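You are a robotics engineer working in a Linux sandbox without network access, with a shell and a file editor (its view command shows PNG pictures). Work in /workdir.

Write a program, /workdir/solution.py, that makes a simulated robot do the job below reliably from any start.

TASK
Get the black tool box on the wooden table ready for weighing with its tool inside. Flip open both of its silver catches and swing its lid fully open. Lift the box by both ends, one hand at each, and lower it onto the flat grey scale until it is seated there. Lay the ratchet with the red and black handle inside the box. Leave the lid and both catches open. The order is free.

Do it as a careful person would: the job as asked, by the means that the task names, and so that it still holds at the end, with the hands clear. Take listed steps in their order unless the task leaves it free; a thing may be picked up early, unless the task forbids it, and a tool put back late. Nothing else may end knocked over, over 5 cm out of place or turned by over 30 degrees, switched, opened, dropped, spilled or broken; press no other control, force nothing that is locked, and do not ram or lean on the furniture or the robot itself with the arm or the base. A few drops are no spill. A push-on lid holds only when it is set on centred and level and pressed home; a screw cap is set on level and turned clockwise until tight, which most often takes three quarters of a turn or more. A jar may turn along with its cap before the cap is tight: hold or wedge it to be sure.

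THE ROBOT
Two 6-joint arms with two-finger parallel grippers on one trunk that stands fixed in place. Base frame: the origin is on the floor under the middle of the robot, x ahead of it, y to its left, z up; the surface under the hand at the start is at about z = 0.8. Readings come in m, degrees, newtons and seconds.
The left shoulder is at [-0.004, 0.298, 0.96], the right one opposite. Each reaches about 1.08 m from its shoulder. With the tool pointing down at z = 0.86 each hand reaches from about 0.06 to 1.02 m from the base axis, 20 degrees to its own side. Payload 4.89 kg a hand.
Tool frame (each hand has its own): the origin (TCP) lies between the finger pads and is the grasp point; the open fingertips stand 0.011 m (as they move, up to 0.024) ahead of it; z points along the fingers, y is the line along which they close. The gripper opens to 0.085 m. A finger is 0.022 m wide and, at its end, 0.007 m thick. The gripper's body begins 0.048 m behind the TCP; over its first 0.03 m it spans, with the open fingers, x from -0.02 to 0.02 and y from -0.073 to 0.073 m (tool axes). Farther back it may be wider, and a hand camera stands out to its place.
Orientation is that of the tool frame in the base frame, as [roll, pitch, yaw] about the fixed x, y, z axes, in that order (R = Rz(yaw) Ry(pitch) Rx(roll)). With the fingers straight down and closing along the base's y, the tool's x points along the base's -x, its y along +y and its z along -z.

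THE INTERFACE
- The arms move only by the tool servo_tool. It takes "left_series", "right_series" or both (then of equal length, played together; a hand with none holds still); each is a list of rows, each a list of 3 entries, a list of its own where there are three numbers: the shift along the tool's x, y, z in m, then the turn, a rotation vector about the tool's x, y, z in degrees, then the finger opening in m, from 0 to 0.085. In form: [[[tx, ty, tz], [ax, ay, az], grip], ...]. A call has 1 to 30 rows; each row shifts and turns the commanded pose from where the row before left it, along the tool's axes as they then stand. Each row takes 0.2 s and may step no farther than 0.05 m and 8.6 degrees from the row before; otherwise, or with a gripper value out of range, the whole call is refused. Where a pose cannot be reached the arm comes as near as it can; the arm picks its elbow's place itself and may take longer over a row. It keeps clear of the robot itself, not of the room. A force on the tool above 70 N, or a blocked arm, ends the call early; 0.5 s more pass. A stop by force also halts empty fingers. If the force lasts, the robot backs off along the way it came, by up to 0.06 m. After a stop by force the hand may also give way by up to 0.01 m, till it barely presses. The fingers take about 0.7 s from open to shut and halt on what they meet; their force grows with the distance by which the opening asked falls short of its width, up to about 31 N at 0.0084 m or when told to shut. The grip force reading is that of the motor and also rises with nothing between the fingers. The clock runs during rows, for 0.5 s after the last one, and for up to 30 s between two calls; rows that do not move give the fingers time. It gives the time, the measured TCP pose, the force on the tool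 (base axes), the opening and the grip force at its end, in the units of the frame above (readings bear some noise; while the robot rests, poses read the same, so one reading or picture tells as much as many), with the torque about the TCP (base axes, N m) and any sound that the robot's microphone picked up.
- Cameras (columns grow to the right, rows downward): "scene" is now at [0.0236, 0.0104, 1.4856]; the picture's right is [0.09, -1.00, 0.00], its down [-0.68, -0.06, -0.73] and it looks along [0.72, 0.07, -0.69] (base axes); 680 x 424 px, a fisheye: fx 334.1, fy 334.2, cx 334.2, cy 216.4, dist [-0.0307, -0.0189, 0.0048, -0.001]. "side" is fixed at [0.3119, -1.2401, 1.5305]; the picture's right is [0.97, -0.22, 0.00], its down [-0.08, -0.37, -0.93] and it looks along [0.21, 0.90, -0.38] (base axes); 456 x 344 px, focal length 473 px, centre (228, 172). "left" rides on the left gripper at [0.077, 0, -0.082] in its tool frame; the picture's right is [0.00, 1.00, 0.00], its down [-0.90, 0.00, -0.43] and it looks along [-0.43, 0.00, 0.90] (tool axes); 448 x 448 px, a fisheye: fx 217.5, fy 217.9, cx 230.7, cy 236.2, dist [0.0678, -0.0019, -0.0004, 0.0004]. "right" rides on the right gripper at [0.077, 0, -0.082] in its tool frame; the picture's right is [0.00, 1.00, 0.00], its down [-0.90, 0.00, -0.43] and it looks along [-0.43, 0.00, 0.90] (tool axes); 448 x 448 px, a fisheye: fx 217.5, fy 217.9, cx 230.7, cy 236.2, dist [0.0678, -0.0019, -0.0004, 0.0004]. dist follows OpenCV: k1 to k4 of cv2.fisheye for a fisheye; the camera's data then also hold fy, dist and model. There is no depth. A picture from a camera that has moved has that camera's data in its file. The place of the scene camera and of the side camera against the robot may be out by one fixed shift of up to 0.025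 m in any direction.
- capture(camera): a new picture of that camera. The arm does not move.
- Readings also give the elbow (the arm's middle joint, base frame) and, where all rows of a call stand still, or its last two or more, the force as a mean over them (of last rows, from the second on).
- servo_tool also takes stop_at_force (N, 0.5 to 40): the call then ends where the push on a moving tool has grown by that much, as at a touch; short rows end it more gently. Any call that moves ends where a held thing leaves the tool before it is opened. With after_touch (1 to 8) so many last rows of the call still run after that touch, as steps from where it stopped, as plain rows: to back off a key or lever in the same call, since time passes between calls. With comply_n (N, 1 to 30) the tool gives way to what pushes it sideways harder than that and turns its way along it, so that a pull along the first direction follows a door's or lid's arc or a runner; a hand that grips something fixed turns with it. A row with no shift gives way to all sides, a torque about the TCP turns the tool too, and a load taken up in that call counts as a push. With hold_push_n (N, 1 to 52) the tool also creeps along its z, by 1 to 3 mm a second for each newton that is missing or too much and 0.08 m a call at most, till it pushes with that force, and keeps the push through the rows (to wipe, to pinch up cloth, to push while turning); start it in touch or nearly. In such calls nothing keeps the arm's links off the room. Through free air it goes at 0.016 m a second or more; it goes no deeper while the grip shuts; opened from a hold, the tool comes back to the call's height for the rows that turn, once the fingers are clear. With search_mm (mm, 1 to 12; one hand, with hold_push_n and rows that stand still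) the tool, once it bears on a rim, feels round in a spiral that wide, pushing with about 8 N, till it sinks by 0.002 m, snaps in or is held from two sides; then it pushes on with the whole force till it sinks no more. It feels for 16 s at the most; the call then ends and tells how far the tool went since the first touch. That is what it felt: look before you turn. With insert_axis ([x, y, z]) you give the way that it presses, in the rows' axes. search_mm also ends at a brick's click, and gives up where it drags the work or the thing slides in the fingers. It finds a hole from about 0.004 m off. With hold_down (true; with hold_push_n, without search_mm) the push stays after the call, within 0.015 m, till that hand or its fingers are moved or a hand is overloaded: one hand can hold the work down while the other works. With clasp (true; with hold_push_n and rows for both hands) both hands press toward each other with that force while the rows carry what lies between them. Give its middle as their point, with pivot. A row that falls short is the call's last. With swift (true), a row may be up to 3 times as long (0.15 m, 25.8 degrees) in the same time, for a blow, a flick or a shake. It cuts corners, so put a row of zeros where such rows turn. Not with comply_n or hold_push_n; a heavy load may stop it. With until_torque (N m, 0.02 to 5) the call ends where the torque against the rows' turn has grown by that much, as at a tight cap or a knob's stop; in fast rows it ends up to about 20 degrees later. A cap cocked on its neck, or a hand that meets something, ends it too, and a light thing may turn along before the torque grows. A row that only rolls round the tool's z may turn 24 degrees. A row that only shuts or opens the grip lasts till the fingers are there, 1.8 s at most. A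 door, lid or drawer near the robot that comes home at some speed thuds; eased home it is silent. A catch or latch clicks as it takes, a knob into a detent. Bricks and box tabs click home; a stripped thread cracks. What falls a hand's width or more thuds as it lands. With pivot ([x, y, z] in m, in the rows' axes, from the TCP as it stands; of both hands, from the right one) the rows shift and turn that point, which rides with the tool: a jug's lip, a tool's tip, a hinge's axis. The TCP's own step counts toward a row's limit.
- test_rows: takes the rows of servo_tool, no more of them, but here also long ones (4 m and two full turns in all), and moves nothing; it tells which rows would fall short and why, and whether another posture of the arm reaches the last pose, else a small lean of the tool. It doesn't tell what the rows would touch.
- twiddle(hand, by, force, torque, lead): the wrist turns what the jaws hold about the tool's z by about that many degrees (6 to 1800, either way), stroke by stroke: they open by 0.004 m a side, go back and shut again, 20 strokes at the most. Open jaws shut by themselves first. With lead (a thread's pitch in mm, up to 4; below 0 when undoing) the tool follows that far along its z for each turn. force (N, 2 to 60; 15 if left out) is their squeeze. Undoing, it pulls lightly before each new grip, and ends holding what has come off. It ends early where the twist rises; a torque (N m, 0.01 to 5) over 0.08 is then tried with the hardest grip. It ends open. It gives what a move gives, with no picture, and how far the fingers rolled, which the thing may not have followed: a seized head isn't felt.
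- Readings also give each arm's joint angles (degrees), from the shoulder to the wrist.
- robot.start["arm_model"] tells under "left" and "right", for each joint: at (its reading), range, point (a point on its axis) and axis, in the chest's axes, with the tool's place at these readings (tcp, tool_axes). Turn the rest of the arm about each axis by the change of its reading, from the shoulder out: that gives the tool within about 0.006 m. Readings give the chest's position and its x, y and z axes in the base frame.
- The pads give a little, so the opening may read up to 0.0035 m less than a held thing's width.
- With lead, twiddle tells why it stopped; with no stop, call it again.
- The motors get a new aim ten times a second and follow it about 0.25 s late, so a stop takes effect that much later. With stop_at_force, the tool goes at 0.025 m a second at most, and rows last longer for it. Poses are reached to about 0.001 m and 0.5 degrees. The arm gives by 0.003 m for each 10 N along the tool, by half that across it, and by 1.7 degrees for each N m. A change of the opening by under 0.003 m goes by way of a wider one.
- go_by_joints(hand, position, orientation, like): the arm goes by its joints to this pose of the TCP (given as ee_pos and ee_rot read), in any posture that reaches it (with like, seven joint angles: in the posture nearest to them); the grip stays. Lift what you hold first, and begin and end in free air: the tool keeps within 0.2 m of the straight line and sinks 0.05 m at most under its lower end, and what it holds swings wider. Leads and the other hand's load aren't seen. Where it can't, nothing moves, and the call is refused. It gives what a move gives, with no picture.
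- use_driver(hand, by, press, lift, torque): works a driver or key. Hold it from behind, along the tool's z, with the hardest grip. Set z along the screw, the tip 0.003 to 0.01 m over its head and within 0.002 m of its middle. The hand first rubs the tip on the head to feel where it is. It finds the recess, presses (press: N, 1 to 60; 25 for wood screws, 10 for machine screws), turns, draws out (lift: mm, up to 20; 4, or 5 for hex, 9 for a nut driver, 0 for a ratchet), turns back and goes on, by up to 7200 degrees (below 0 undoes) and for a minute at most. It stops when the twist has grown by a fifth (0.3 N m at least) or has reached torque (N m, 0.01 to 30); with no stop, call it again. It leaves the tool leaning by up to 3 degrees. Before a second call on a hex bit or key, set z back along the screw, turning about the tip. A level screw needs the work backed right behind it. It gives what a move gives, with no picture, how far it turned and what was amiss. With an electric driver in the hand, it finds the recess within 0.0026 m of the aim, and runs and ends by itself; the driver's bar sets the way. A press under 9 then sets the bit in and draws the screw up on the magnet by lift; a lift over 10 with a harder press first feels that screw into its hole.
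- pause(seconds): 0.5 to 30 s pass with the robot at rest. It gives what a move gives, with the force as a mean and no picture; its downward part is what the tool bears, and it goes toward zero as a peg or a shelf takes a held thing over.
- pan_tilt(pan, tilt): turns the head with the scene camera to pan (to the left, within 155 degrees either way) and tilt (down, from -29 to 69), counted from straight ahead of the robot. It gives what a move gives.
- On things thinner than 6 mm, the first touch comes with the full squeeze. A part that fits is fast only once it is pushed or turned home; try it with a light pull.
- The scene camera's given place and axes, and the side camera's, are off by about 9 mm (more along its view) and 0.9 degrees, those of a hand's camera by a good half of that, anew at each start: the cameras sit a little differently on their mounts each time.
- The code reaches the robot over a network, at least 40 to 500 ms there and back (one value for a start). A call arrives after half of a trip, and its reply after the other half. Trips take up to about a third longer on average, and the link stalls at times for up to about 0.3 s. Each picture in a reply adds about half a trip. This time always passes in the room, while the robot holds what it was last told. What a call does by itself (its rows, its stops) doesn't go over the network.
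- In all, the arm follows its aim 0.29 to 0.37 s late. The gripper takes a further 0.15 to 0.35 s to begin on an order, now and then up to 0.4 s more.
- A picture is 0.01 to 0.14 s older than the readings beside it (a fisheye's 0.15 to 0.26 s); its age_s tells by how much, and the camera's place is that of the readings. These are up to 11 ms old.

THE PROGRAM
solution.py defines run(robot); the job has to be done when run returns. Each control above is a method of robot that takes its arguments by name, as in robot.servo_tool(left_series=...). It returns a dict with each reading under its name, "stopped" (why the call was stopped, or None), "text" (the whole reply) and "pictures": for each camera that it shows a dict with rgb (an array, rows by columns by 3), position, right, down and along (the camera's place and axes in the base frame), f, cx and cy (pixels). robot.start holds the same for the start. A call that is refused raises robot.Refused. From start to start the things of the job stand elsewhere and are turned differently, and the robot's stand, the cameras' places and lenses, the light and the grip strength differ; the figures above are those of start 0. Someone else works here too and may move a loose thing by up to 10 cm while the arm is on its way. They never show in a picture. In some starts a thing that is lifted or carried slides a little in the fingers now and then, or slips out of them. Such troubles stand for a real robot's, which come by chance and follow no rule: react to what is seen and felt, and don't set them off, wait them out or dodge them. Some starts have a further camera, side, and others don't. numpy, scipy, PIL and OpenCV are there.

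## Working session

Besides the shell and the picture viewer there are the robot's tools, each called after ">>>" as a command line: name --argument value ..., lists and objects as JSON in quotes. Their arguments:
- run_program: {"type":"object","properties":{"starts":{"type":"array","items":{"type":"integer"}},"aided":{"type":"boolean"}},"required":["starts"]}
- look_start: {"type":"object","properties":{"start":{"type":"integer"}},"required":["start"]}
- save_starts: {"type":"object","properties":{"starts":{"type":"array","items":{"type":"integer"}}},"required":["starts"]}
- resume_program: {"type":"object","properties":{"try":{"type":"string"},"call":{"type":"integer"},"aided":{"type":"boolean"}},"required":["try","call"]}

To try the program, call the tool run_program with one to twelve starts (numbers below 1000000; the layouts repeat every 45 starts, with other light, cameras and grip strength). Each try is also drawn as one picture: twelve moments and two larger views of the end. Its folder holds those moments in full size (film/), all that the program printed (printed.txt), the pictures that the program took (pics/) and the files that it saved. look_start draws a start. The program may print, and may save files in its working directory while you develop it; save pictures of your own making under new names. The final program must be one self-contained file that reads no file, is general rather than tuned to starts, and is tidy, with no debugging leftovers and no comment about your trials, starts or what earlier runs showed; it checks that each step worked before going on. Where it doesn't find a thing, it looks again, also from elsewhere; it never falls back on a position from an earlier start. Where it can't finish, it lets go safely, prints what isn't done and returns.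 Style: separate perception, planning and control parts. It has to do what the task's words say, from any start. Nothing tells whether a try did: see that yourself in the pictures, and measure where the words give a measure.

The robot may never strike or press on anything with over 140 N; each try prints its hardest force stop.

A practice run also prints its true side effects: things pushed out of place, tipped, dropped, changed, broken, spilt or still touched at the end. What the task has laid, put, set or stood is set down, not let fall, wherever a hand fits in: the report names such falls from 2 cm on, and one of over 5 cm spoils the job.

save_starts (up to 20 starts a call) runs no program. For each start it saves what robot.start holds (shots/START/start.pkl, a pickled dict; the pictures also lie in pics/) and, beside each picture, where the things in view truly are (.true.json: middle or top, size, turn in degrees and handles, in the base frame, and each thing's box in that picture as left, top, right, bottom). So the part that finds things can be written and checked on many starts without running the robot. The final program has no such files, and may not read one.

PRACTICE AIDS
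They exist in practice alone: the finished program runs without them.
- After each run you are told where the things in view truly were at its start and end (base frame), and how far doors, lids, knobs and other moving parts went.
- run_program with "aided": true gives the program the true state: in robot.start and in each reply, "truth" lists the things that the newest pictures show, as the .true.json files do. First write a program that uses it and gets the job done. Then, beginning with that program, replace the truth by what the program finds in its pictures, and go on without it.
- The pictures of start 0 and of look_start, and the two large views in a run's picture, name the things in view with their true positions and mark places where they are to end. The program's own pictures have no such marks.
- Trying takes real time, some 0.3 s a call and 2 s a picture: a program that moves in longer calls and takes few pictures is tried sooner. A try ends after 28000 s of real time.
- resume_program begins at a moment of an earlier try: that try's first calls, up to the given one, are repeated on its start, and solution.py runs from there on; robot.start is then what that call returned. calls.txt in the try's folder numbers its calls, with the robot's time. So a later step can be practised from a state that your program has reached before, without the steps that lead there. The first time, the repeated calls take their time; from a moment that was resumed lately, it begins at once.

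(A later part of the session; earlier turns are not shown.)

View /tmp/tv.png

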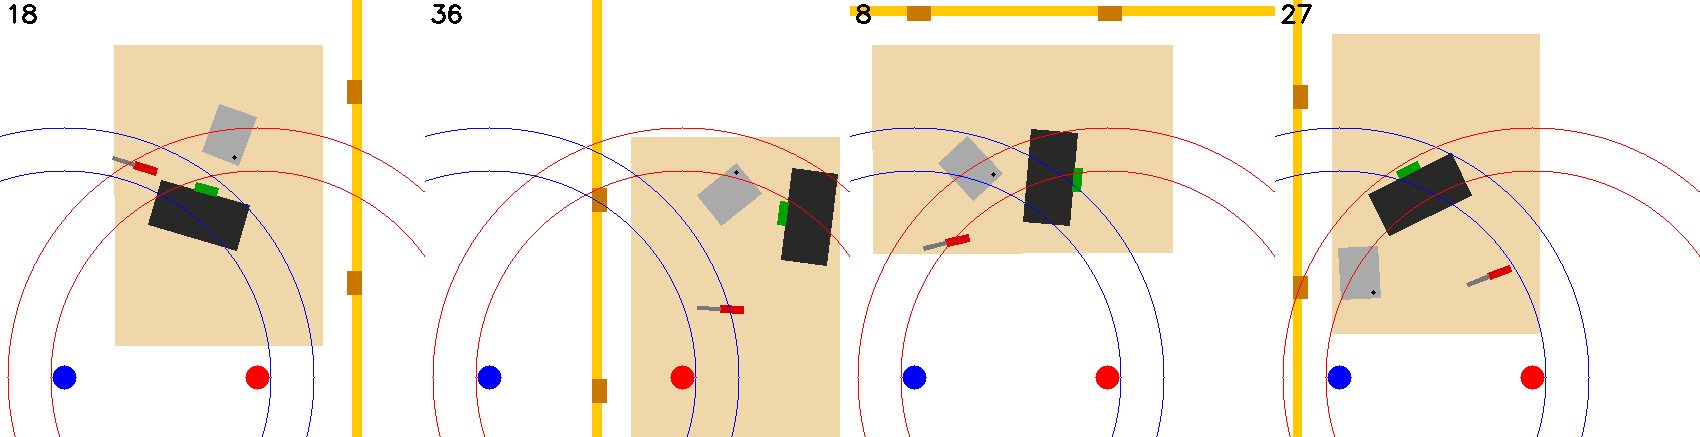

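```bash
cd /workdir && ./build.sh && md5sum solution.py && cp solution.py /tmp/solution_w9a.py && grep -n -i -E "trial|start [0-9]|debug|TODO|open\(|pickle|truth" solution.py; sed -n '1,/^class Tracker/p' src/p1_perception.py
```

```text
2283 solution.py
a7cff9e1325480d4af7ec7f977f8db7a  solution.py
571:            trials = best + around * steps * shrink
572:            rated = rate(flat_pose(*trials.T))
573:            best = trials[rated > rated.max() - 1e-4].mean(0)
919:            trial = replace(world, box=raised(guess, TABLE_Z + seated * SCALE_TOP), lid=lid)
922:            met, share = tracker.update(views, trial, (0.04, 0.025, 0.012, 0.006))
924:                best = met, tracker, trial


# =============================================================================
# Perception
# =============================================================================

CAMERAS = ("scene", "left", "right")
WOOD, GREY, DARK, RED, YELLOW, BRIGHTNESS = range(6)
USUAL_WOOD = (0.2, 0.3, 5.0)


def ramp(value, low, high):
    """0 at low and 1 at high, which may lie either way round."""
    return np.clip((value - low) / (high - low), 0.0, 1.0)


def colour_features(rgb):
    """Redness, yellowness and brightness, all as logarithms."""
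    red, green, blue = np.moveaxis(np.log(np.asarray(rgb, np.float32) + 8), -1, 0)
    return red - green, green - blue, (red + green + blue) / 3


class View:
    """One fisheye picture, with the robot masked out and its colours classed."""

    def __init__(self, camera, picture, bulk, usual_wood=USUAL_WOOD):
        axes = np.column_stack([picture["right"], picture["down"], picture["along"]])
        self.camera = camera
        self.stated = pose(picture["position"], Rotation.from_matrix(axes).as_matrix())
        self.eye = self.stated
        self.focal = np.array([picture["f"], picture.get("fy", picture["f"])])
        self.centre = np.array([picture["cx"], picture["cy"]])
        self.distortion = np.asarray(picture["dist"], float)
        self.rgb = np.asarray(picture["rgb"], np.float32)
        self.open = self._open_pixels(*bulk)
        features = colour_features(cv2.GaussianBlur(self.rgb, (0, 0), 0.7))
        self.wood = self._wood_colour(features, usual_wood)
        self.classes = self._classes(features)

    def _bent(self, angle):
        return angle * (1 + angle ** 2 * np.polyval(self.distortion[::-1], angle ** 2))

    def pixels(self, points, eye=None):
        local = apply(inverse(self.eye if eye is None else eye), points)
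        across = np.hypot(local[..., 0], local[..., 1]) + 1e-12
        angle = np.arctan2(across, local[..., 2])
        radius = np.where(angle < 1.4, self._bent(angle), 10.0)
        return self.centre + self.focal * local[..., :2] * (radius / across)[..., None]

    def rays(self, pixels):
        flat = (pixels - self.centre) / self.focal
        radius = np.linalg.norm(flat, axis=-1, keepdims=True) + 1e-12
        angles = np.linspace(0.0, 1.4, 200)
        angle = np.interp(radius, self._bent(angles), angles)
        return np.concatenate([np.sin(angle) * flat / radius, np.cos(angle)], -1) @ self.eye[:3, :3].T

    def _coarse_rays(self):
        rows, columns = self.rgb.shape[:2]
        return self.rays(np.stack(np.meshgrid(np.arange(1.5, columns, 4), np.arange(1.5, rows, 4)), -1))

    def _open_pixels(self, centres, radii):
        """1 where the picture shows the room, 0 on the robot and outside the lens."""
        ways = centres - self.eye[:3, 3]
        distances = np.linalg.norm(ways, axis=1)
        apart_enough = distances > radii + 0.025
        cones = np.arcsin((radii[apart_enough] + 0.009) / distances[apart_enough]) + 0.02
        covered = (self._coarse_rays() @ unit(ways[apart_enough]).T > np.cos(cones)).any(-1)
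        if self.camera in HANDS:
            covered[int(self.centre[1] + 0.6 * self.focal[1]) // 4:] = True
        covered = cv2.resize(covered.astype(np.uint8), self.rgb.shape[1::-1], interpolation=cv2.INTER_NEAREST)
        unlit = (cv2.blur(self.rgb, (5, 5)).max(-1) < 4).astype(np.uint8)
        regions = cv2.connectedComponents(unlit)[1]
        corners = regions[[0, 0, -1, -1], [0, -1, 0, -1]]
        outside = cv2.dilate(np.isin(regions, corners[corners > 0]).astype(np.uint8), np.ones((15, 15)))
        return ((covered | outside) == 0).astype(np.float32)

    def _wood_colour(self, features, usual):
        """The most common of the colours that may be the table's."""
        redness, yellowness, brightness = features
        likely = ((self.open > 0) & (np.abs(redness - 0.21) < 0.2)
                  & (np.abs(yellowness - 0.32) < 0.2) & (brightness > 4.2))
        samples = np.stack([redness[likely], yellowness[likely], brightness[likely]], -1)
        counts, *bins = np.histogram2d(samples[:, 0], samples[:, 1], 20, [(0.01, 0.41), (0.12, 0.52)])
        peak = np.unravel_index(cv2.blur(counts, (3, 3)).argmax(), counts.shape)
        near = np.abs(samples[:, :2] - [bins[0][peak[0]], bins[1][peak[1]]] - 0.01).max(1) < 0.06
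        return np.median(samples[near], 0) if near.sum() > 4000 else usual

    def _classes(self, features):
        redness, yellowness, brightness = (own - base for own, base in zip(features, self.wood))
        warmth = redness + yellowness
        lit = ramp(brightness, -0.95, -0.65)
        neutral = ramp(warmth, -0.14, -0.26) * ramp(warmth, -0.72, -0.6)
        red = ramp(redness, 0.2, 0.45) * ramp(yellowness, 0.15, 0.0)
        wood = ramp(warmth, -0.26, -0.14) * ramp(redness, 0.25, 0.15) * ramp(yellowness, 0.35, 0.2)
        return np.stack([wood * lit, neutral * lit, (1 - lit) * (1 - red) * ramp(yellowness, 0.6, 0.3),
                         red, ramp(yellowness, 0.4, 0.8), brightness], -1).astype(np.float32)

    @staticmethod
    def sample(image, pixels):
        """Values of an image between its pixels; 0 outside it."""
        flat = pixels.reshape(-1, 2).astype(np.float32)
        padded = np.pad(flat, ((0, -len(flat) % 1024 + 1024), (0, 0))).reshape(-1, 1024, 2)
        values = cv2.remap(image, padded, None, cv2.INTER_LINEAR)
        return values.reshape(-1, *image.shape[2:])[:len(flat)].reshape(pixels.shape[:-1] + image.shape[2:])

    def sees(self, points, blocks=()):
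        seen = self.sample(self.open, self.pixels(points)) > 0.99
        for block in blocks:
            seen &= ~block.hides(self.eye[:3, 3], points)
        return seen

    def classes_at(self, points):
        return self.sample(self.classes, self.pixels(points))


class Chart:
    """The colour classes of some views, drawn onto a square of one level plane."""

    def __init__(self, views, middle, z, reach, cell, blocks=()):
        ticks = np.arange(-reach, reach + cell / 2, cell)
        self.corner, self.cell, self.size = np.asarray(middle[:2]) - reach, cell, len(ticks)
        self.points = lattice(middle[0] + ticks, middle[1] + ticks, z)
        total, weights = 0.0, 1e-9
        for view in views:
            distance = np.linalg.norm(self.points - view.eye[:3, 3], axis=1)
            weight = view.sees(self.points, blocks) * (view.focal[0] / distance) ** 2
            total, weights = total + weight[:, None] * view.classes_at(self.points), weights + weight
        self.classes = (total / weights[:, None]).astype(np.float32)
        self.seen = weights > 1e-6

    def cells(self, points):
        index = np.clip(np.rint((points[..., :2] - self.corner) / self.cell).astype(int), 0, self.size - 1)
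        return index[..., 1] * self.size + index[..., 0]

    def filtered(self, values, operation, width):
        """One value a cell, put through a morphological filter with a disc of this width."""
        disc = cv2.getStructuringElement(cv2.MORPH_ELLIPSE, (int(width / self.cell) | 1,) * 2)
        return cv2.morphologyEx(values.reshape(self.size, -1).astype(np.float32), operation, disc).ravel()

    def mean(self, values, frames, points):
        """The mean of one value a cell under points that ride with each frame."""
        return values[self.cells(apply(frames, points))].mean(-1)


def best_fits(rate, places, yaws, step, count=1):
    """The best rated (rating, x, y, yaw) on a grid, each refined and apart from the others."""
    grid = np.array([(x, y, yaw) for x, y in places[:, :2] for yaw in yaws], float)
    ratings = np.concatenate([rate(flat_pose(*part.T)) for part in np.array_split(grid, len(grid) // 4000 + 1)])
    steps = np.array([step, step, yaws[1] - yaws[0]])
    around = np.array(list(itertools.product((0, -0.5, 0.5, -1, 1), repeat=3)))
    found = []
    for _ in range(count):
        best = grid[ratings.argmax()]
        ratings[(np.abs(grid - best) < 2.5 * steps).all(1)] = -np.inf
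        for shrink in (1, 0.5, 0.25, 0.12):
            trials = best + around * steps * shrink
            rated = rate(flat_pose(*trials.T))
            best = trials[rated > rated.max() - 1e-4].mean(0)
        found.append((rated.max(), *best))
    return sorted(found, reverse=True)


def find_table(views):
    """The rectangle that holds the most wood, turned so that the fence is at its +y."""
    chart = Chart(views, (0.7, 0.0), TABLE_Z, 1.8, 0.015)
    wood = chart.classes[:, WOOD] - 0.3 * chart.seen
    inside, outside = patch(np.subtract(TABLE_HALF, 0.02), (14, 10)), border(np.add(TABLE_HALF, 0.04), (14, 10))
    places = lattice(np.arange(0.3, 1.3, 0.05), np.arange(-1.2, 1.21, 0.05))
    rating, x, y, yaw = best_fits(lambda at: chart.mean(wood, at, inside) - 0.5 * chart.mean(wood, at, outside),
                                  places, np.arange(0, 180, 10), 0.05)[0]
    if rating < 0.15:
        return None
    frames = flat_pose(x, y, [yaw, yaw + 180])
    beyond = patch((TABLE_HALF[0], 0.05), (14, 3)) + (TABLE_HALF[1] + 0.1) * Y
    return frames[chart.mean(chart.classes[:, YELLOW], frames, beyond).argmax()]


def on_table(table, points, inset=0.0):
    return (np.abs(apply(inverse(table), points)[..., :2]) < np.subtract(TABLE_HALF, inset)).all(-1)


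def table_places(table, inset, step):
    return apply(table, lattice(*[np.arange(inset - half, half - inset, step) for half in TABLE_HALF]))


def box_guesses(views, table, height):
    """Poses at which a block of the box's size would hide the most of the table."""
    layers = []
    for z in (0.0, height / 2, height):
        chart = Chart(views[:1], table[:3, 3], TABLE_Z + z, 0.8, 0.01)
        evidence = 0.0
        for view in views:
            eye, classes = view.eye[:3, 3], view.classes_at(chart.points)
            behind = eye + (chart.points - eye) * (eye[2] - TABLE_Z) / (eye[2] - TABLE_Z - z)
            boxlike = (classes[:, DARK] + (z == height) * classes[:, GREY]) * on_table(table, behind)
            evidence = evidence + view.sees(chart.points) * (boxlike - 2 * classes[:, [WOOD, YELLOW]].sum(1))
        layers.append(evidence)
    evidence, inside = np.mean(layers, 0), patch(np.subtract(BOX_HALF, 0.005), (7, 13))
    fits = best_fits(lambda at: chart.mean(evidence, at, inside),
                     table_places(table, 0.09, 0.025), np.arange(0, 180, 10), 0.025, count=3)
    return [flat_pose(*fit[1:]) for fit in fits]


def handle_evidence(views, box):
    """Above 0 where the lid's bar shows as a thin line at the front, below 0 where it is missing."""
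    points = apply(box, LID_BAR + np.linspace(-0.03, 0.03, 13)[:, None] * Y)
    contrasts = []
    for view in views:
        seen = view.sees(points, [SHUT_BOX.placed(box)])
        if seen.mean() > 0.6:
            across = unit(np.cross(box[:3, 1], points[6] - view.eye[:3, 3]))
            strip = points[seen, None] + np.linspace(-0.016, 0.016, 33)[:, None] * across
            profile = np.log(np.median(view.sample(view.rgb, view.pixels(strip)), 0) + 20)
            rises = (profile[7:-7] - profile[:-14]) * (profile[7:-7] - profile[14:])
            contrasts.append(np.sqrt(max(rises.sum(1).max(), 0.0)))
    return np.mean(contrasts) - 0.45 if contrasts else 0.0


def facing_like(frame, other):
    """The frame, or the frame turned half round, whichever heads more like the other."""
    return frame if frame[:3, 0] @ other[:3, 0] > 0 else frame @ pose(turn=about(Z, 180))


def find_scale(views, table, hiding, near=None):
    """The grey rectangle, turned so that its dark button lies where it belongs.

    Given an earlier pose, the scale is taken to have stayed there as far as it is hidden.
    """
    middle, reach, cell = (table[:3, 3], 0.85, 0.005) if near is None else (near[:3, 3], 0.3, 0.003)
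    chart = Chart(views, middle, TABLE_Z + 0.8 * SCALE_TOP, reach, cell, hiding)
    grey = chart.classes[:, GREY] * on_table(table, chart.points) - chart.classes[:, WOOD]
    credit = 0.0 if near is None else 0.6 * ~chart.seen
    within, without = grey + credit, grey - credit
    inside, rim = patch(np.subtract(SCALE_HALF, 0.015), (6, 8)), border(np.subtract(SCALE_HALF, 0.004), (9, 11))
    outside = border(np.add(SCALE_HALF, 0.006), (9, 11))

    def rate(at):
        rating = (2 * chart.mean(within, at, inside) + chart.mean(within, at, rim)
                  - chart.mean(without, at, outside)) / 4
        if near is None:
            return rating
        return rating - 0.8 * np.linalg.norm(at[:, :3, 3] - middle, axis=1) - 0.1 * np.abs(at[:, :3, 0] @ near[:3, 1])

    if near is not None:
        places, yaws = apply(near, patch((0.14, 0.14), (15, 15))), yaw_of(near) + np.arange(-90, 90, 10)
        rating, x, y, yaw = best_fits(rate, places, yaws, 0.02, count=3)[0]
        return flat_pose(x, y, yaw) if rating > 0.35 else None
    rating, x, y, yaw = best_fits(rate, table_places(table, 0.06, 0.02), np.arange(0, 180, 10), 0.02)[0]
    if rating < 0.6:
        return None
    frames = flat_pose(x, y, [yaw, yaw + 180])
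    spot = TARE + patch((0.012, 0.012), (7, 7))
    brightness = chart.classes[chart.cells(apply(frames, spot)), BRIGHTNESS]
    return frames[(np.median(brightness, 1) - np.sort(brightness, 1)[:, :4].mean(1)).argmax()]


def find_ratchet(views, middle, reach, floor, allowed, blocks):
    """The red cap and collar with black between them and a thin metal shaft beyond.

    Gives a rating and the pose. allowed tells for points whether the ratchet may lie there.
    As far as the cap is hidden, the shaft has to stand in for it.
    """
    chart = Chart(views, middle, floor + 0.013, reach, 0.002 if reach < 0.4 else 0.003, blocks)
    red, wood, brightness = chart.classes[:, [RED, WOOD, BRIGHTNESS]].T
    red = red * allowed(chart.points)
    gleam = chart.filtered(chart.filtered(brightness, cv2.MORPH_TOPHAT, 0.026) * chart.seen, cv2.MORPH_DILATE, 0.008)
    metal = np.maximum(ramp(gleam, 0.25, 0.7), chart.filtered(wood, cv2.MORPH_BLACKHAT, 0.04)) * chart.seen
    cap, collar = patch((0.006, 0.012), (4, 7)) - 0.090 * X, patch((0.011, 0.010), (6, 6)) - 0.004 * X
    grip, shaft = (patch((0.027, 0.005), (8, 3)) + x * X for x in (-0.05, 0.042))
    flanks, head = patch((0.027, 0.013), (8, 9)) - 0.05 * X, patch((0.014, 0.012), (6, 6)) + 0.083 * X

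    def rate(at):
        steel = chart.mean(metal - red, at, shaft)
        stand_in = 0.7 * chart.mean(~chart.seen, at, cap) * ramp(steel, 0.2, 0.6)
        ends = np.sqrt((chart.mean(red, at, cap) + stand_in) * chart.mean(red, at, collar))
        astray = 0.4 * chart.mean(red + wood, at, grip) + stand_in * chart.mean(wood, at, flanks)
        return ends * (1 + 0.5 * steel) - astray - 2 * stand_in * chart.mean(red, at, head)

    reddest = np.argsort(-red)[:600]
    places = np.unique(np.round(chart.points[reddest[red[reddest] > 0.3]] / 0.009), axis=0) * 0.009
    if not len(places):
        return 0.0, None
    rating, x, y, yaw = best_fits(rate, places, np.arange(0, 360, 6), 0.009, count=2)[0]
    found = flat_pose(x, y, yaw, floor)
    # The bounds of the colours lie on top of the handle, above the charted plane.
    eye = min((apply(inverse(found), view.eye[:3, 3]) - grip.mean(0) for view in views), key=np.linalg.norm)
    return rating, found @ pose((0.003 + 0.0085 * np.clip(eye[0] / eye[2], -1.5, 1.5)) * X)


def edge_samples(block, eye, spacing, creases):
    """Points on a block's outline as seen from the eye, and on the edges of its top.

    Gives the points, the edges' directions, ways into the face that is seen
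    and whether each point lies on the outline.
    """
    local = apply(inverse(block.frame), eye)
    rows = []
    for along, (first, second) in enumerate(((2, 1), (2, 0), (0, 1))):
        for signs in itertools.product((1, -1), repeat=2):
            facing = [sign * local[axis] > block.half[axis] for sign, axis in zip(signs, (first, second))]
            outline = facing[0] != facing[1]
            if not (outline or creases and all(facing) and first == 2):
                continue
            normals = [sign * np.eye(3)[axis] for sign, axis in zip(signs, (first, second))]
            inward = -normals[0] - normals[1] if outline else -normals[1]
            length = block.half[along] - spacing / 2
            for place in np.linspace(-length, length, int(2 * length / spacing) + 1 if length > 0 else 0):
                rows.append([*((normals[0] + normals[1]) * block.half + place * np.eye(3)[along]),
                             *np.eye(3)[along], *inward, outline])
    rows, turn = np.reshape(rows, (-1, 10)), block.frame[:3, :3].T
    return apply(block.frame, rows[:, :3]), rows[:, 3:6] @ turn, rows[:, 6:9] @ turn, rows[:, 9] > 0


@dataclass
class Edges:
    """Where one view shows the edges of one thing."""
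    view: View
    thing: str
    points: np.ndarray          # in the thing's frame
    normals: np.ndarray         # in the picture
    pixels: np.ndarray
    spread: np.ndarray          # px
    sought: int                 # how many points could have shown an edge


def find_edges(view, thing, frame, parts, hiding, reach):
    """Looks across each expected edge, up to reach (m) away, for the real one."""
    eye = apply(inverse(frame), view.eye[:3, 3])
    found = [edge_samples(part, eye, 0.04 if thing == "table" else 0.015, part is SHUT_BOX) for part in parts]
    points, along, inward, outline = (np.concatenate(column) for column in zip(*found))
    keep = view.sees(apply(frame, points), hiding)
    if thing == "table":
        keep &= points[:, 2] > -0.001
    points, along, inward, outline = points[keep], along[keep], inward[keep], outline[keep]
    middle, ahead, within = (view.pixels(apply(frame, points + 0.002 * way)) for way in (0, along, inward))
    tangents = unit(ahead - middle)
    normals = tangents[:, ::-1] * (1, -1)
    normals *= -np.sign(((within - middle) * normals).sum(1, keepdims=True))
    zoom = view.focal[0] / np.linalg.norm(points - eye, axis=1)
    window = np.clip(reach * zoom, 2.0, 30.0)[:, None]
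    offsets = np.arange(-34.0, 34.1, 0.5)
    scan = middle[:, None] + offsets[:, None] * normals[:, None]
    colours = np.mean([view.sample(view.rgb, scan + s * tangents[:, None]) for s in (-1.5, 0, 1.5)], 0)
    classes, clear = view.sample(view.classes, scan), view.sample(view.open, scan) > 0.99
    own = classes[..., WOOD] if thing == "table" else classes[..., DARK] + classes[..., GREY]
    own = np.where(outline[:, None], own, classes[..., BRIGHTNESS] / 0.6)
    slope = np.linalg.norm(colours[:, 9:-7] - colours[:, 7:-9], axis=-1)
    strength = slope * ramp(own[:, 3:-13] - own[:, 13:-3], 0.3, 0.7) * clear[:, 3:-13] * clear[:, 13:-3]
    strength *= ramp(np.abs(offsets[8:-8]) / window, 1.0, 0.8) * (1 - 0.015 * np.abs(offsets[8:-8]))
    around = np.clip(strength.argmax(1)[:, None] + np.arange(-2, 3), 0, slope.shape[1] - 1)
    weights = np.take_along_axis(slope, around, 1) ** 2 + 1e-9
    offset = (offsets[8:-8][around] * weights).sum(1) / weights.sum(1)
    good = strength.max(1, initial=0) > 5
    by_wood = classes[:, np.abs(offsets) < 4, WOOD].max(1, initial=0) > 0.5
    return Edges(view, thing, points[good], normals[good], (middle + offset[:, None] * normals)[good],
                 np.hypot(1.3, 0.002 * zoom[good]), (good | by_wood).sum())


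class Tracker:
```

>>> run_program --starts '[132,133,134,135,136,137,138,139,140,141,142,143]'

```text
start 132: the program ran to its end; ended at 247 s after 98 calls; force stops 0; side effects: none; picture: runs/035_start132/film.png
truly, at the start (base frame, m): left tool box catch middle [0.838, 0.434, 0.918], turned to 0.0 degrees (shut 0.0, open 80.0); right tool box catch middle [0.761, 0.189, 0.918], turned to 0.0 degrees (shut 0.0, open 80.0); tool box lid middle [0.901, 0.279, 0.952], turned to -0.0 degrees (shut 0.0, open 105.0); tool box middle [0.905, 0.278, 0.86], turned -18.0 degrees; parts scale middle [0.562, 0.192, 0.809], turned 127.0 degrees; ratchet middle [0.483, -0.151, 0.816], turned 169.0 degrees
truly, at the end (base frame, m): left tool box catch middle [0.368, 0.182, 0.905], turned to 80.0 degrees (shut 0.0, open 80.0); right tool box catch middle [0.603, 0.002, 0.905], turned to 80.0 degrees (shut 0.0, open 80.0); tool box lid middle [0.65, 0.306, 1.033], turned to 105.0 degrees (shut 0.0, open 105.0); tool box middle [0.553, 0.18, 0.878], turned 52.0 degrees; parts scale middle [0.562, 0.192, 0.809], turned 127.0 degrees; ratchet middle [0.582, 0.158, 0.838], turned 142.0 degrees; inside of the tool box top [0.553, 0.18, 0.821], turned 52.0 degrees
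truly, parts that move: left tool box catch turns from 0 (shut) to 80 (open) degrees: 0 at the start, 0 to 80 on the way, 80 at the end; right tool box catch turns from 0 (shut) to 80 (open) degrees: 0 at the start, 0 to 80 on the way, 80 at the end; tool box lid turns from 0 (shut) to 105 (open) degrees: -0 at the start, -0 to 105 on the way, 105 at the end; parts scale tare button slides from 0 (shut) to 2 (open) mm: -0 at the start, -0 to -0 on the way, -0 at the end
The open box stands on the scale with the ratchet in it.

start 133: the program ran to its end; ended at 374 s after 156 calls; force stops 0; side effects: none; picture: runs/035_start133/film.png
truly, at the start (base frame, m): left tool box catch middle [0.758, 0.377, 0.918], turned to 0.0 degrees (shut 0.0, open 80.0); right tool box catch middle [0.849, 0.137, 0.918], turned to 0.0 degrees (shut 0.0, open 80.0); tool box lid middle [0.903, 0.295, 0.952], turned to -0.0 degrees (shut 0.0, open 105.0); tool box middle [0.907, 0.296, 0.86], turned 21.0 degrees; parts scale middle [0.574, 0.42, 0.809], turned 8.0 degrees; ratchet middle [0.492, -0.206, 0.816], turned 79.0 degrees
truly, at the end (base frame, m): left tool box catch middle [0.592, 0.612, 0.905], turned to 80.0 degrees (shut 0.0, open 80.0); right tool box catch middle [0.383, 0.402, 0.905], turned to 80.0 degrees (shut 0.0, open 80.0); tool box lid middle [0.678, 0.316, 1.033], turned to 105.0 degrees (shut 0.0, open 105.0); tool box middle [0.566, 0.428, 0.878], turned -45.0 degrees; parts scale middle [0.574, 0.42, 0.809], turned 8.0 degrees; ratchet middle [0.538, 0.4, 0.838], turned 45.0 degrees; inside of the tool box top [0.566, 0.428, 0.821], turned -45.0 degrees
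truly, parts that move: left tool box catch turns from 0 (shut) to 80 (open) degrees: 0 at the start, 0 to 80 on the way, 80 at the end; right tool box catch turns from 0 (shut) to 80 (open) degrees: 0 at the start, 0 to 80 on the way, 80 at the end; tool box lid turns from 0 (shut) to 105 (open) degrees: -0 at the start, -0 to 105 on the way, 105 at the end; parts scale tare button slides from 0 (shut) to 2 (open) mm: -0 at the start, -0 to -0 on the way, -0 at the end
Setback: the box is not borne by both hands.
The open box stands on the scale with the ratchet in it.

start 134: the program ran to its end; ended at 167 s after 146 calls; force stops 0; side effects: none; picture: runs/035_start134/film.png
truly, at the start (base frame, m): left tool box catch middle [0.911, 0.063, 0.918], turned to 0.0 degrees (shut 0.0, open 80.0); right tool box catch middle [1.062, 0.27, 0.918], turned to 0.0 degrees (shut 0.0, open 80.0); tool box lid middle [0.9, 0.23, 0.952], turned to -0.0 degrees (shut 0.0, open 105.0); tool box middle [0.897, 0.232, 0.86], turned 144.0 degrees; parts scale middle [0.557, 0.001, 0.809], turned 170.0 degrees; ratchet middle [0.535, -0.254, 0.816], turned -18.0 degrees
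truly, at the end (base frame, m): left tool box catch middle [0.911, 0.063, 0.918], turned to 0.0 degrees (shut 0.0, open 80.0); right tool box catch middle [1.062, 0.27, 0.918], turned to 0.0 degrees (shut 0.0, open 80.0); tool box lid middle [0.9, 0.23, 0.952], turned to -0.0 degrees (shut 0.0, open 105.0); tool box middle [0.897, 0.232, 0.86], turned 144.0 degrees; parts scale middle [0.557, 0.001, 0.809], turned 170.0 degrees; ratchet middle [0.535, -0.254, 0.816], turned -18.0 degrees
truly, parts that move: left tool box catch turns from 0 (shut) to 80 (open) degrees: 0 at the start, 0 to 0 on the way, 0 at the end; right tool box catch turns from 0 (shut) to 80 (open) degrees: 0 at the start, 0 to 0 on the way, 0 at the end; tool box lid turns from 0 (shut) to 105 (open) degrees: -0 at the start, -0 to -0 on the way, -0 at the end
Setback: the box's front cannot be told from its back.
Setback: the box's front cannot be told from its back.
Setback: the box's front cannot be told from its back.
Setback: the box's front cannot be told from its back.
Setback: the box's front cannot be told from its back.
Setback: the box's front cannot be told from its back.
Setback: the box's front cannot be told from its back.
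Setback: the box's front cannot be told from its back.
Setback: the box's front cannot be told from its back.
Setback: the box's front cannot be told from its back.
Setback: the box's front cannot be told from its back.
Setback: the box's front cannot be told from its back.
Not done: both catches open, the lid open, the ratchet in the box, the box on the scale.

start 135: the program ran to its end; ended at 507 s after 192 calls; force stops 0; side effects: none; picture: runs/035_start135/film.png
truly, at the start (base frame, m): left tool box catch middle [0.912, -0.152, 0.918], turned to 0.0 degrees (shut 0.0, open 80.0); right tool box catch middle [1.035, 0.073, 0.918], turned to 0.0 degrees (shut 0.0, open 80.0); tool box lid middle [0.879, 0.012, 0.952], turned to -0.0 degrees (shut 0.0, open 105.0); tool box middle [0.876, 0.014, 0.86], turned 151.0 degrees; parts scale middle [0.567, 0.179, 0.809], turned -166.0 degrees; ratchet middle [0.428, -0.334, 0.816], turned -172.0 degrees
truly, at the end (base frame, m): left tool box catch middle [0.599, -0.011, 0.905], turned to 80.0 degrees (shut 0.0, open 80.0); right tool box catch middle [0.752, 0.242, 0.905], turned to 80.0 degrees (shut 0.0, open 80.0); tool box lid middle [0.445, 0.255, 1.033], turned to 105.0 degrees (shut 0.0, open 105.0); tool box middle [0.581, 0.173, 0.878], turned 149.0 degrees; parts scale middle [0.567, 0.179, 0.809], turned -166.0 degrees; ratchet middle [0.603, 0.206, 0.838], turned -121.0 degrees; inside of the tool box top [0.581, 0.173, 0.821], turned 149.0 degrees
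truly, parts that move: left tool box catch turns from 0 (shut) to 80 (open) degrees: 0 at the start, 0 to 80 on the way, 80 at the end; right tool box catch turns from 0 (shut) to 80 (open) degrees: 0 at the start, 0 to 80 on the way, 80 at the end; tool box lid turns from 0 (shut) to 105 (open) degrees: -0 at the start, -0 to 105 on the way, 105 at the end; parts scale tare button slides from 0 (shut) to 2 (open) mm: -0 at the start, -0 to -0 on the way, -0 at the end
Setback: a move was stopped: stopped in row 8 (right hand): the held thing left the tool; the commanded pose is now the measured one.
Setback: a move was stopped: stopped in row 12 (right hand): the held thing left the tool; the commanded pose is now the measured one.
Setback: a move was stopped: stopped in row 8 (right hand): the held thing left the tool; the commanded pose is now the measured one.
Setback: a move was stopped: stopped in row 15 (right hand): the held thing left the tool; the commanded pose is now the measured one.
The open box stands on the scale with the ratchet in it.

start 136: the program ran to its end; ended at 328 s after 120 calls; force stops 0; side effects: none; picture: runs/035_start136/film.png
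truly, at the start (base frame, m): left tool box catch middle [0.582, 0.244, 0.918], turned to 0.0 degrees (shut 0.0, open 80.0); right tool box catch middle [0.801, 0.11, 0.918], turned to 0.0 degrees (shut 0.0, open 80.0); tool box lid middle [0.747, 0.269, 0.952], turned to -0.0 degrees (shut 0.0, open 105.0); tool box middle [0.749, 0.272, 0.86], turned 59.0 degrees; parts scale middle [0.384, 0.228, 0.809], turned 164.0 degrees; ratchet middle [0.414, -0.167, 0.816], turned 128.0 degrees
truly, at the end (base frame, m): left tool box catch middle [0.246, 0.092, 0.905], turned to 80.0 degrees (shut 0.0, open 80.0); right tool box catch middle [0.541, 0.121, 0.905], turned to 80.0 degrees (shut 0.0, open 80.0); tool box lid middle [0.367, 0.375, 1.033], turned to 105.0 degrees (shut 0.0, open 105.0); tool box middle [0.383, 0.217, 0.878], turned 96.0 degrees; parts scale middle [0.384, 0.228, 0.809], turned 164.0 degrees; ratchet middle [0.421, 0.219, 0.838], turned -173.0 degrees; inside of the tool box top [0.383, 0.217, 0.821], turned 96.0 degrees
truly, parts that move: left tool box catch turns from 0 (shut) to 80 (open) degrees: 0 at the start, 0 to 80 on the way, 80 at the end; right tool box catch turns from 0 (shut) to 80 (open) degrees: 0 at the start, 0 to 80 on the way, 80 at the end; tool box lid turns from 0 (shut) to 105 (open) degrees: -0 at the start, -0 to 105 on the way, 105 at the end; parts scale tare button slides from 0 (shut) to 2 (open) mm: -0 at the start, -0 to -0 on the way, -0 at the end
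The open box stands on the scale with the ratchet in it.

start 137: the program ran to its end; ended at 328 s after 129 calls; force stops 0; side effects: none; picture: runs/035_start137/film.png
truly, at the start (base frame, m): left tool box catch middle [0.691, 0.139, 0.918], turned to 0.0 degrees (shut 0.0, open 80.0); right tool box catch middle [0.841, 0.347, 0.918], turned to 0.0 degrees (shut 0.0, open 80.0); tool box lid middle [0.679, 0.306, 0.952], turned to -0.0 degrees (shut 0.0, open 105.0); tool box middle [0.676, 0.308, 0.86], turned 144.0 degrees; parts scale middle [0.319, 0.079, 0.809], turned -63.0 degrees; ratchet middle [0.568, -0.16, 0.816], turned 51.0 degrees
truly, at the end (base frame, m): left tool box catch middle [0.492, 0.176, 0.905], turned to 80.0 degrees (shut 0.0, open 80.0); right tool box catch middle [0.201, 0.233, 0.905], turned to 80.0 degrees (shut 0.0, open 80.0); tool box lid middle [0.295, -0.06, 1.033], turned to 105.0 degrees (shut 0.0, open 105.0); tool box middle [0.325, 0.096, 0.878], turned -101.0 degrees; parts scale middle [0.319, 0.079, 0.809], turned -63.0 degrees; ratchet middle [0.288, 0.104, 0.838], turned -11.0 degrees; inside of the tool box top [0.325, 0.096, 0.821], turned -101.0 degrees
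truly, parts that move: left tool box catch turns from 0 (shut) to 80 (open) degrees: 0 at the start, 0 to 80 on the way, 80 at the end; right tool box catch turns from 0 (shut) to 80 (open) degrees: 0 at the start, 0 to 80 on the way, 80 at the end; tool box lid turns from 0 (shut) to 105 (open) degrees: -0 at the start, -0 to 105 on the way, 105 at the end; parts scale tare button slides from 0 (shut) to 2 (open) mm: -0 at the start, -0 to -0 on the way, -0 at the end
The open box stands on the scale with the ratchet in it.

start 138: the program ran to its end; ended at 351 s after 134 calls; force stops 0; side effects: none; picture: runs/035_start138/film.png
truly, at the start (base frame, m): left tool box catch middle [0.67, 0.202, 0.918], turned to 0.0 degrees (shut 0.0, open 80.0); right tool box catch middle [0.805, -0.017, 0.918], turned to 0.0 degrees (shut 0.0, open 80.0); tool box lid middle [0.829, 0.149, 0.952], turned to -0.0 degrees (shut 0.0, open 105.0); tool box middle [0.832, 0.151, 0.86], turned 32.0 degrees; parts scale middle [0.464, 0.114, 0.809], turned 173.0 degrees; ratchet middle [0.451, -0.129, 0.816], turned -2.0 degrees
truly, at the end (base frame, m): left tool box catch middle [0.354, -0.055, 0.905], turned to 80.0 degrees (shut 0.0, open 80.0); right tool box catch middle [0.639, 0.025, 0.905], turned to 80.0 degrees (shut 0.0, open 80.0); tool box lid middle [0.424, 0.245, 1.033], turned to 105.0 degrees (shut 0.0, open 105.0); tool box middle [0.467, 0.092, 0.878], turned 106.0 degrees; parts scale middle [0.464, 0.114, 0.809], turned 174.0 degrees; ratchet middle [0.504, 0.103, 0.838], turned -164.0 degrees; inside of the tool box top [0.467, 0.092, 0.821], turned 106.0 degrees
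truly, parts that move: left tool box catch turns from 0 (shut) to 80 (open) degrees: 0 at the start, 0 to 80 on the way, 80 at the end; right tool box catch turns from 0 (shut) to 80 (open) degrees: 0 at the start, 0 to 80 on the way, 80 at the end; tool box lid turns from 0 (shut) to 105 (open) degrees: -0 at the start, -0 to 105 on the way, 105 at the end; parts scale tare button slides from 0 (shut) to 2 (open) mm: -0 at the start, -0 to -0 on the way, -0 at the end
Setback: the box is not borne by both hands.
The open box stands on the scale with the ratchet in it.

start 139: the program ran to its end; ended at 298 s after 116 calls; force stops 0; side effects: none; picture: runs/035_start139/film.png
truly, at the start (base frame, m): left tool box catch middle [0.733, 0.112, 0.918], turned to 0.0 degrees (shut 0.0, open 80.0); right tool box catch middle [0.872, -0.104, 0.918], turned to 0.0 degrees (shut 0.0, open 80.0); tool box lid middle [0.893, 0.062, 0.952], turned to -0.0 degrees (shut 0.0, open 105.0); tool box middle [0.896, 0.064, 0.86], turned 33.0 degrees; parts scale middle [0.515, 0.181, 0.809], turned -85.0 degrees; ratchet middle [0.532, -0.148, 0.816], turned -85.0 degrees
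truly, at the end (base frame, m): left tool box catch middle [0.338, 0.204, 0.905], turned to 80.0 degrees (shut 0.0, open 80.0); right tool box catch middle [0.564, 0.011, 0.905], turned to 80.0 degrees (shut 0.0, open 80.0); tool box lid middle [0.626, 0.313, 1.033], turned to 105.0 degrees (shut 0.0, open 105.0); tool box middle [0.523, 0.192, 0.878], turned 50.0 degrees; parts scale middle [0.515, 0.181, 0.809], turned -86.0 degrees; ratchet middle [0.552, 0.172, 0.838], turned 139.0 degrees; inside of the tool box top [0.523, 0.192, 0.821], turned 50.0 degrees
truly, parts that move: left tool box catch turns from 0 (shut) to 80 (open) degrees: 0 at the start, 0 to 80 on the way, 80 at the end; right tool box catch turns from 0 (shut) to 80 (open) degrees: 0 at the start, 0 to 80 on the way, 80 at the end; tool box lid turns from 0 (shut) to 105 (open) degrees: -0 at the start, -0 to 105 on the way, 105 at the end; parts scale tare button slides from 0 (shut) to 2 (open) mm: -0 at the start, -0 to -0 on the way, -0 at the end
Setback: a move was stopped: stopped in row 2 (right hand): the held thing left the tool; the commanded pose is now the measured one.
The open box stands on the scale with the ratchet in it.

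start 140: the program ran to its end; ended at 339 s after 127 calls; force stops 0; side effects: none; picture: runs/035_start140/film.png
truly, at the start (base frame, m): left tool box catch middle [0.89, 0.075, 0.918], turned to 0.0 degrees (shut 0.0, open 80.0); right tool box catch middle [0.639, 0.13, 0.918], turned to 0.0 degrees (shut 0.0, open 80.0); tool box lid middle [0.742, -0.002, 0.952], turned to -0.0 degrees (shut 0.0, open 105.0); tool box middle [0.741, -0.006, 0.86], turned -102.0 degrees; parts scale middle [0.389, 0.183, 0.809], turned -21.0 degrees; ratchet middle [0.288, -0.332, 0.816], turned -60.0 degrees
truly, at the end (base frame, m): left tool box catch middle [0.47, 0.359, 0.905], turned to 80.0 degrees (shut 0.0, open 80.0); right tool box catch middle [0.201, 0.233, 0.905], turned to 80.0 degrees (shut 0.0, open 80.0); tool box lid middle [0.45, 0.052, 1.033], turned to 105.0 degrees (shut 0.0, open 105.0); tool box middle [0.382, 0.196, 0.878], turned -65.0 degrees; parts scale middle [0.389, 0.183, 0.809], turned -21.0 degrees; ratchet middle [0.414, 0.211, 0.838], turned -155.0 degrees; inside of the tool box top [0.382, 0.196, 0.821], turned -65.0 degrees
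truly, parts that move: left tool box catch turns from 0 (shut) to 80 (open) degrees: 0 at the start, 0 to 80 on the way, 80 at the end; right tool box catch turns from 0 (shut) to 80 (open) degrees: 0 at the start, 0 to 80 on the way, 80 at the end; tool box lid turns from 0 (shut) to 105 (open) degrees: -0 at the start, -0 to 105 on the way, 105 at the end; parts scale tare button slides from 0 (shut) to 2 (open) mm: -0 at the start, -0 to -0 on the way, -0 at the end
The open box stands on the scale with the ratchet in it.

start 141: the program ran to its end; ended at 225 s after 96 calls; force stops 0; side effects: none; picture: runs/035_start141/film.png
truly, at the start (base frame, m): left tool box catch middle [0.529, 0.35, 0.918], turned to 0.0 degrees (shut 0.0, open 80.0); right tool box catch middle [0.51, 0.094, 0.918], turned to 0.0 degrees (shut 0.0, open 80.0); tool box lid middle [0.626, 0.214, 0.952], turned to -0.0 degrees (shut 0.0, open 105.0); tool box middle [0.63, 0.214, 0.86], turned -4.0 degrees; parts scale middle [0.33, 0.174, 0.809], turned -163.0 degrees; ratchet middle [0.493, -0.175, 0.816], turned 150.0 degrees
truly, at the end (base frame, m): left tool box catch middle [0.337, 0.353, 0.905], turned to 80.0 degrees (shut 0.0, open 80.0); right tool box catch middle [0.163, 0.114, 0.905], turned to 80.0 degrees (shut 0.0, open 80.0); tool box lid middle [0.468, 0.075, 1.033], turned to 105.0 degrees (shut 0.0, open 105.0); tool box middle [0.34, 0.168, 0.878], turned -36.0 degrees; parts scale middle [0.33, 0.174, 0.809], turned -163.0 degrees; ratchet middle [0.32, 0.144, 0.838], turned 54.0 degrees; inside of the tool box top [0.34, 0.168, 0.821], turned -36.0 degrees; parts scale tare button middle [0.253, 0.24, 0.819], slid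 to -0.0 (shut 0.0, open 0.002)
truly, parts that move: left tool box catch turns from 0 (shut) to 80 (open) degrees: 0 at the start, 0 to 80 on the way, 80 at the end; right tool box catch turns from 0 (shut) to 80 (open) degrees: 0 at the start, 0 to 80 on the way, 80 at the end; tool box lid turns from 0 (shut) to 105 (open) degrees: -0 at the start, -0 to 105 on the way, 105 at the end; parts scale tare button slides from 0 (shut) to 2 (open) mm: -0 at the start, -0 to -0 on the way, -0 at the end
The open box stands on the scale with the ratchet in it.

start 142: the program ran to its end; ended at 709 s after 286 calls; force stops 0; side effects: none; picture: runs/035_start142/film.png
truly, at the start (base frame, m): left tool box catch middle [0.667, 0.239, 0.918], turned to 0.0 degrees (shut 0.0, open 80.0); right tool box catch middle [0.696, -0.016, 0.918], turned to 0.0 degrees (shut 0.0, open 80.0); tool box lid middle [0.788, 0.123, 0.952], turned to -0.0 degrees (shut 0.0, open 105.0); tool box middle [0.792, 0.124, 0.86], turned 6.0 degrees; parts scale middle [0.485, 0.414, 0.809], turned 4.0 degrees; ratchet middle [0.548, 0.09, 0.816], turned 125.0 degrees
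truly, at the end (base frame, m): left tool box catch middle [0.585, 0.584, 0.905], turned to 80.0 degrees (shut 0.0, open 80.0); right tool box catch middle [0.304, 0.487, 0.905], turned to 80.0 degrees (shut 0.0, open 80.0); tool box lid middle [0.532, 0.281, 1.033], turned to 105.0 degrees (shut 0.0, open 105.0); tool box middle [0.481, 0.431, 0.878], turned -71.0 degrees; parts scale middle [0.485, 0.414, 0.809], turned 5.0 degrees; ratchet middle [0.449, 0.419, 0.838], turned 19.0 degrees; inside of the tool box top [0.481, 0.431, 0.821], turned -71.0 degrees
truly, parts that move: left tool box catch turns from 0 (shut) to 80 (open) degrees: 0 at the start, 0 to 80 on the way, 80 at the end; right tool box catch turns from 0 (shut) to 80 (open) degrees: 0 at the start, 0 to 80 on the way, 80 at the end; tool box lid turns from 0 (shut) to 105 (open) degrees: -0 at the start, -0 to 105 on the way, 105 at the end; parts scale tare button slides from 0 (shut) to 2 (open) mm: -0 at the start, -0 to -0 on the way, -0 at the end
Setback: the box is not borne by both hands.
Setback: the box is not borne by both hands.
Setback: the box is not borne by both hands.
Setback: the box is not borne by both hands.
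The open box stands on the scale with the ratchet in it.

start 143: the program ran to its end; ended at 521 s after 187 calls; force stops 0; side effects: none; picture: runs/035_start143/film.png
truly, at the start (base frame, m): left tool box catch middle [0.79, -0.272, 0.918], turned to 0.0 degrees (shut 0.0, open 80.0); right tool box catch middle [1.046, -0.295, 0.918], turned to 0.0 degrees (shut 0.0, open 80.0); tool box lid middle [0.928, -0.177, 0.952], turned to -0.0 degrees (shut 0.0, open 105.0); tool box middle [0.928, -0.173, 0.86], turned 85.0 degrees; parts scale middle [0.967, 0.176, 0.809], turned -47.0 degrees; ratchet middle [0.643, 0.281, 0.816], turned 103.0 degrees
truly, at the end (base frame, m): left tool box catch middle [0.857, 0.314, 0.906], turned to 80.0 degrees (shut 0.0, open 80.0); right tool box catch middle [0.842, 0.018, 0.906], turned to 80.0 degrees (shut 0.0, open 80.0); tool box lid middle [1.119, 0.152, 1.033], turned to 105.0 degrees (shut 0.0, open 105.0); tool box middle [0.96, 0.16, 0.878], turned -3.0 degrees; parts scale middle [0.967, 0.176, 0.809], turned -47.0 degrees; ratchet middle [0.963, 0.186, 0.838], turned 86.0 degrees; inside of the tool box top [0.96, 0.16, 0.822], turned -3.0 degrees
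truly, parts that move: left tool box catch turns from 0 (shut) to 80 (open) degrees: 0 at the start, 0 to 80 on the way, 80 at the end; right tool box catch turns from 0 (shut) to 80 (open) degrees: 0 at the start, 0 to 80 on the way, 80 at the end; tool box lid turns from 0 (shut) to 105 (open) degrees: -0 at the start, -0 to 105 on the way, 105 at the end; parts scale tare button slides from 0 (shut) to 2 (open) mm: -0 at the start, -0 to -0 on the way, -0 at the end
Setback: the box is not borne by both hands.
The open box stands on the scale with the ratchet in it.
It lies over the scale's button.
```

```bash
cd /workdir && md5sum solution.py && ls runs/035_start134 runs/035_start134/pics | head -40 && python3 - <<'E'
import cv2,glob,numpy as np
fs=sorted(f for f in glob.glob('/workdir/runs/035_start134/pics/*.png') if 'left' in f or 'right' in f)
print(fs[:12])
ims=[cv2.imread(f) for f in fs[:12]]
for im,f in zip(ims,fs): cv2.putText(im,f.split('/')[-1],(5,20),0,0.6,(0,255,0),2)
cv2.imwrite('/tmp/a.png',np.vstack([np.hstack(ims[i:i+4]) for i in (0,4)]))
E
```

```text
a7cff9e1325480d4af7ec7f977f8db7a  solution.py
runs/035_start134:
calls.txt
film
film.png
pics
printed.txt
solution.py

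runs/035_start134/pics:
000_left.json
000_left.png
000_right.json
000_right.png
000_scene.json
000_scene.png
000_side.json
000_side.png
005_scene.json
005_scene.png
006_left.json
006_left.png
007_right.json
007_right.png
009_scene.json
009_scene.png
010_left.json
010_left.png
011_right.json
011_right.png
013_scene.json
013_scene.png
014_left.json
014_left.png
015_right.json
015_right.png
017_scene.json
017_scene.png
018_left.json
018_left.png
019_right.json
['/workdir/runs/035_start134/pics/000_left.png', '/workdir/runs/035_start134/pics/000_right.png', '/workdir/runs/035_start134/pics/006_left.png', '/workdir/runs/035_start134/pics/007_right.png', '/workdir/runs/035_start134/pics/010_left.png', '/workdir/runs/035_start134/pics/011_right.png', '/workdir/runs/035_start134/pics/014_left.png', '/workdir/runs/035_start134/pics/015_right.png', '/workdir/runs/035_start134/pics/018_left.png', '/workdir/runs/035_start134/pics/019_right.png', '/workdir/runs/035_start134/pics/022_left.png', '/workdir/runs/035_start134/pics/023_right.png']
```

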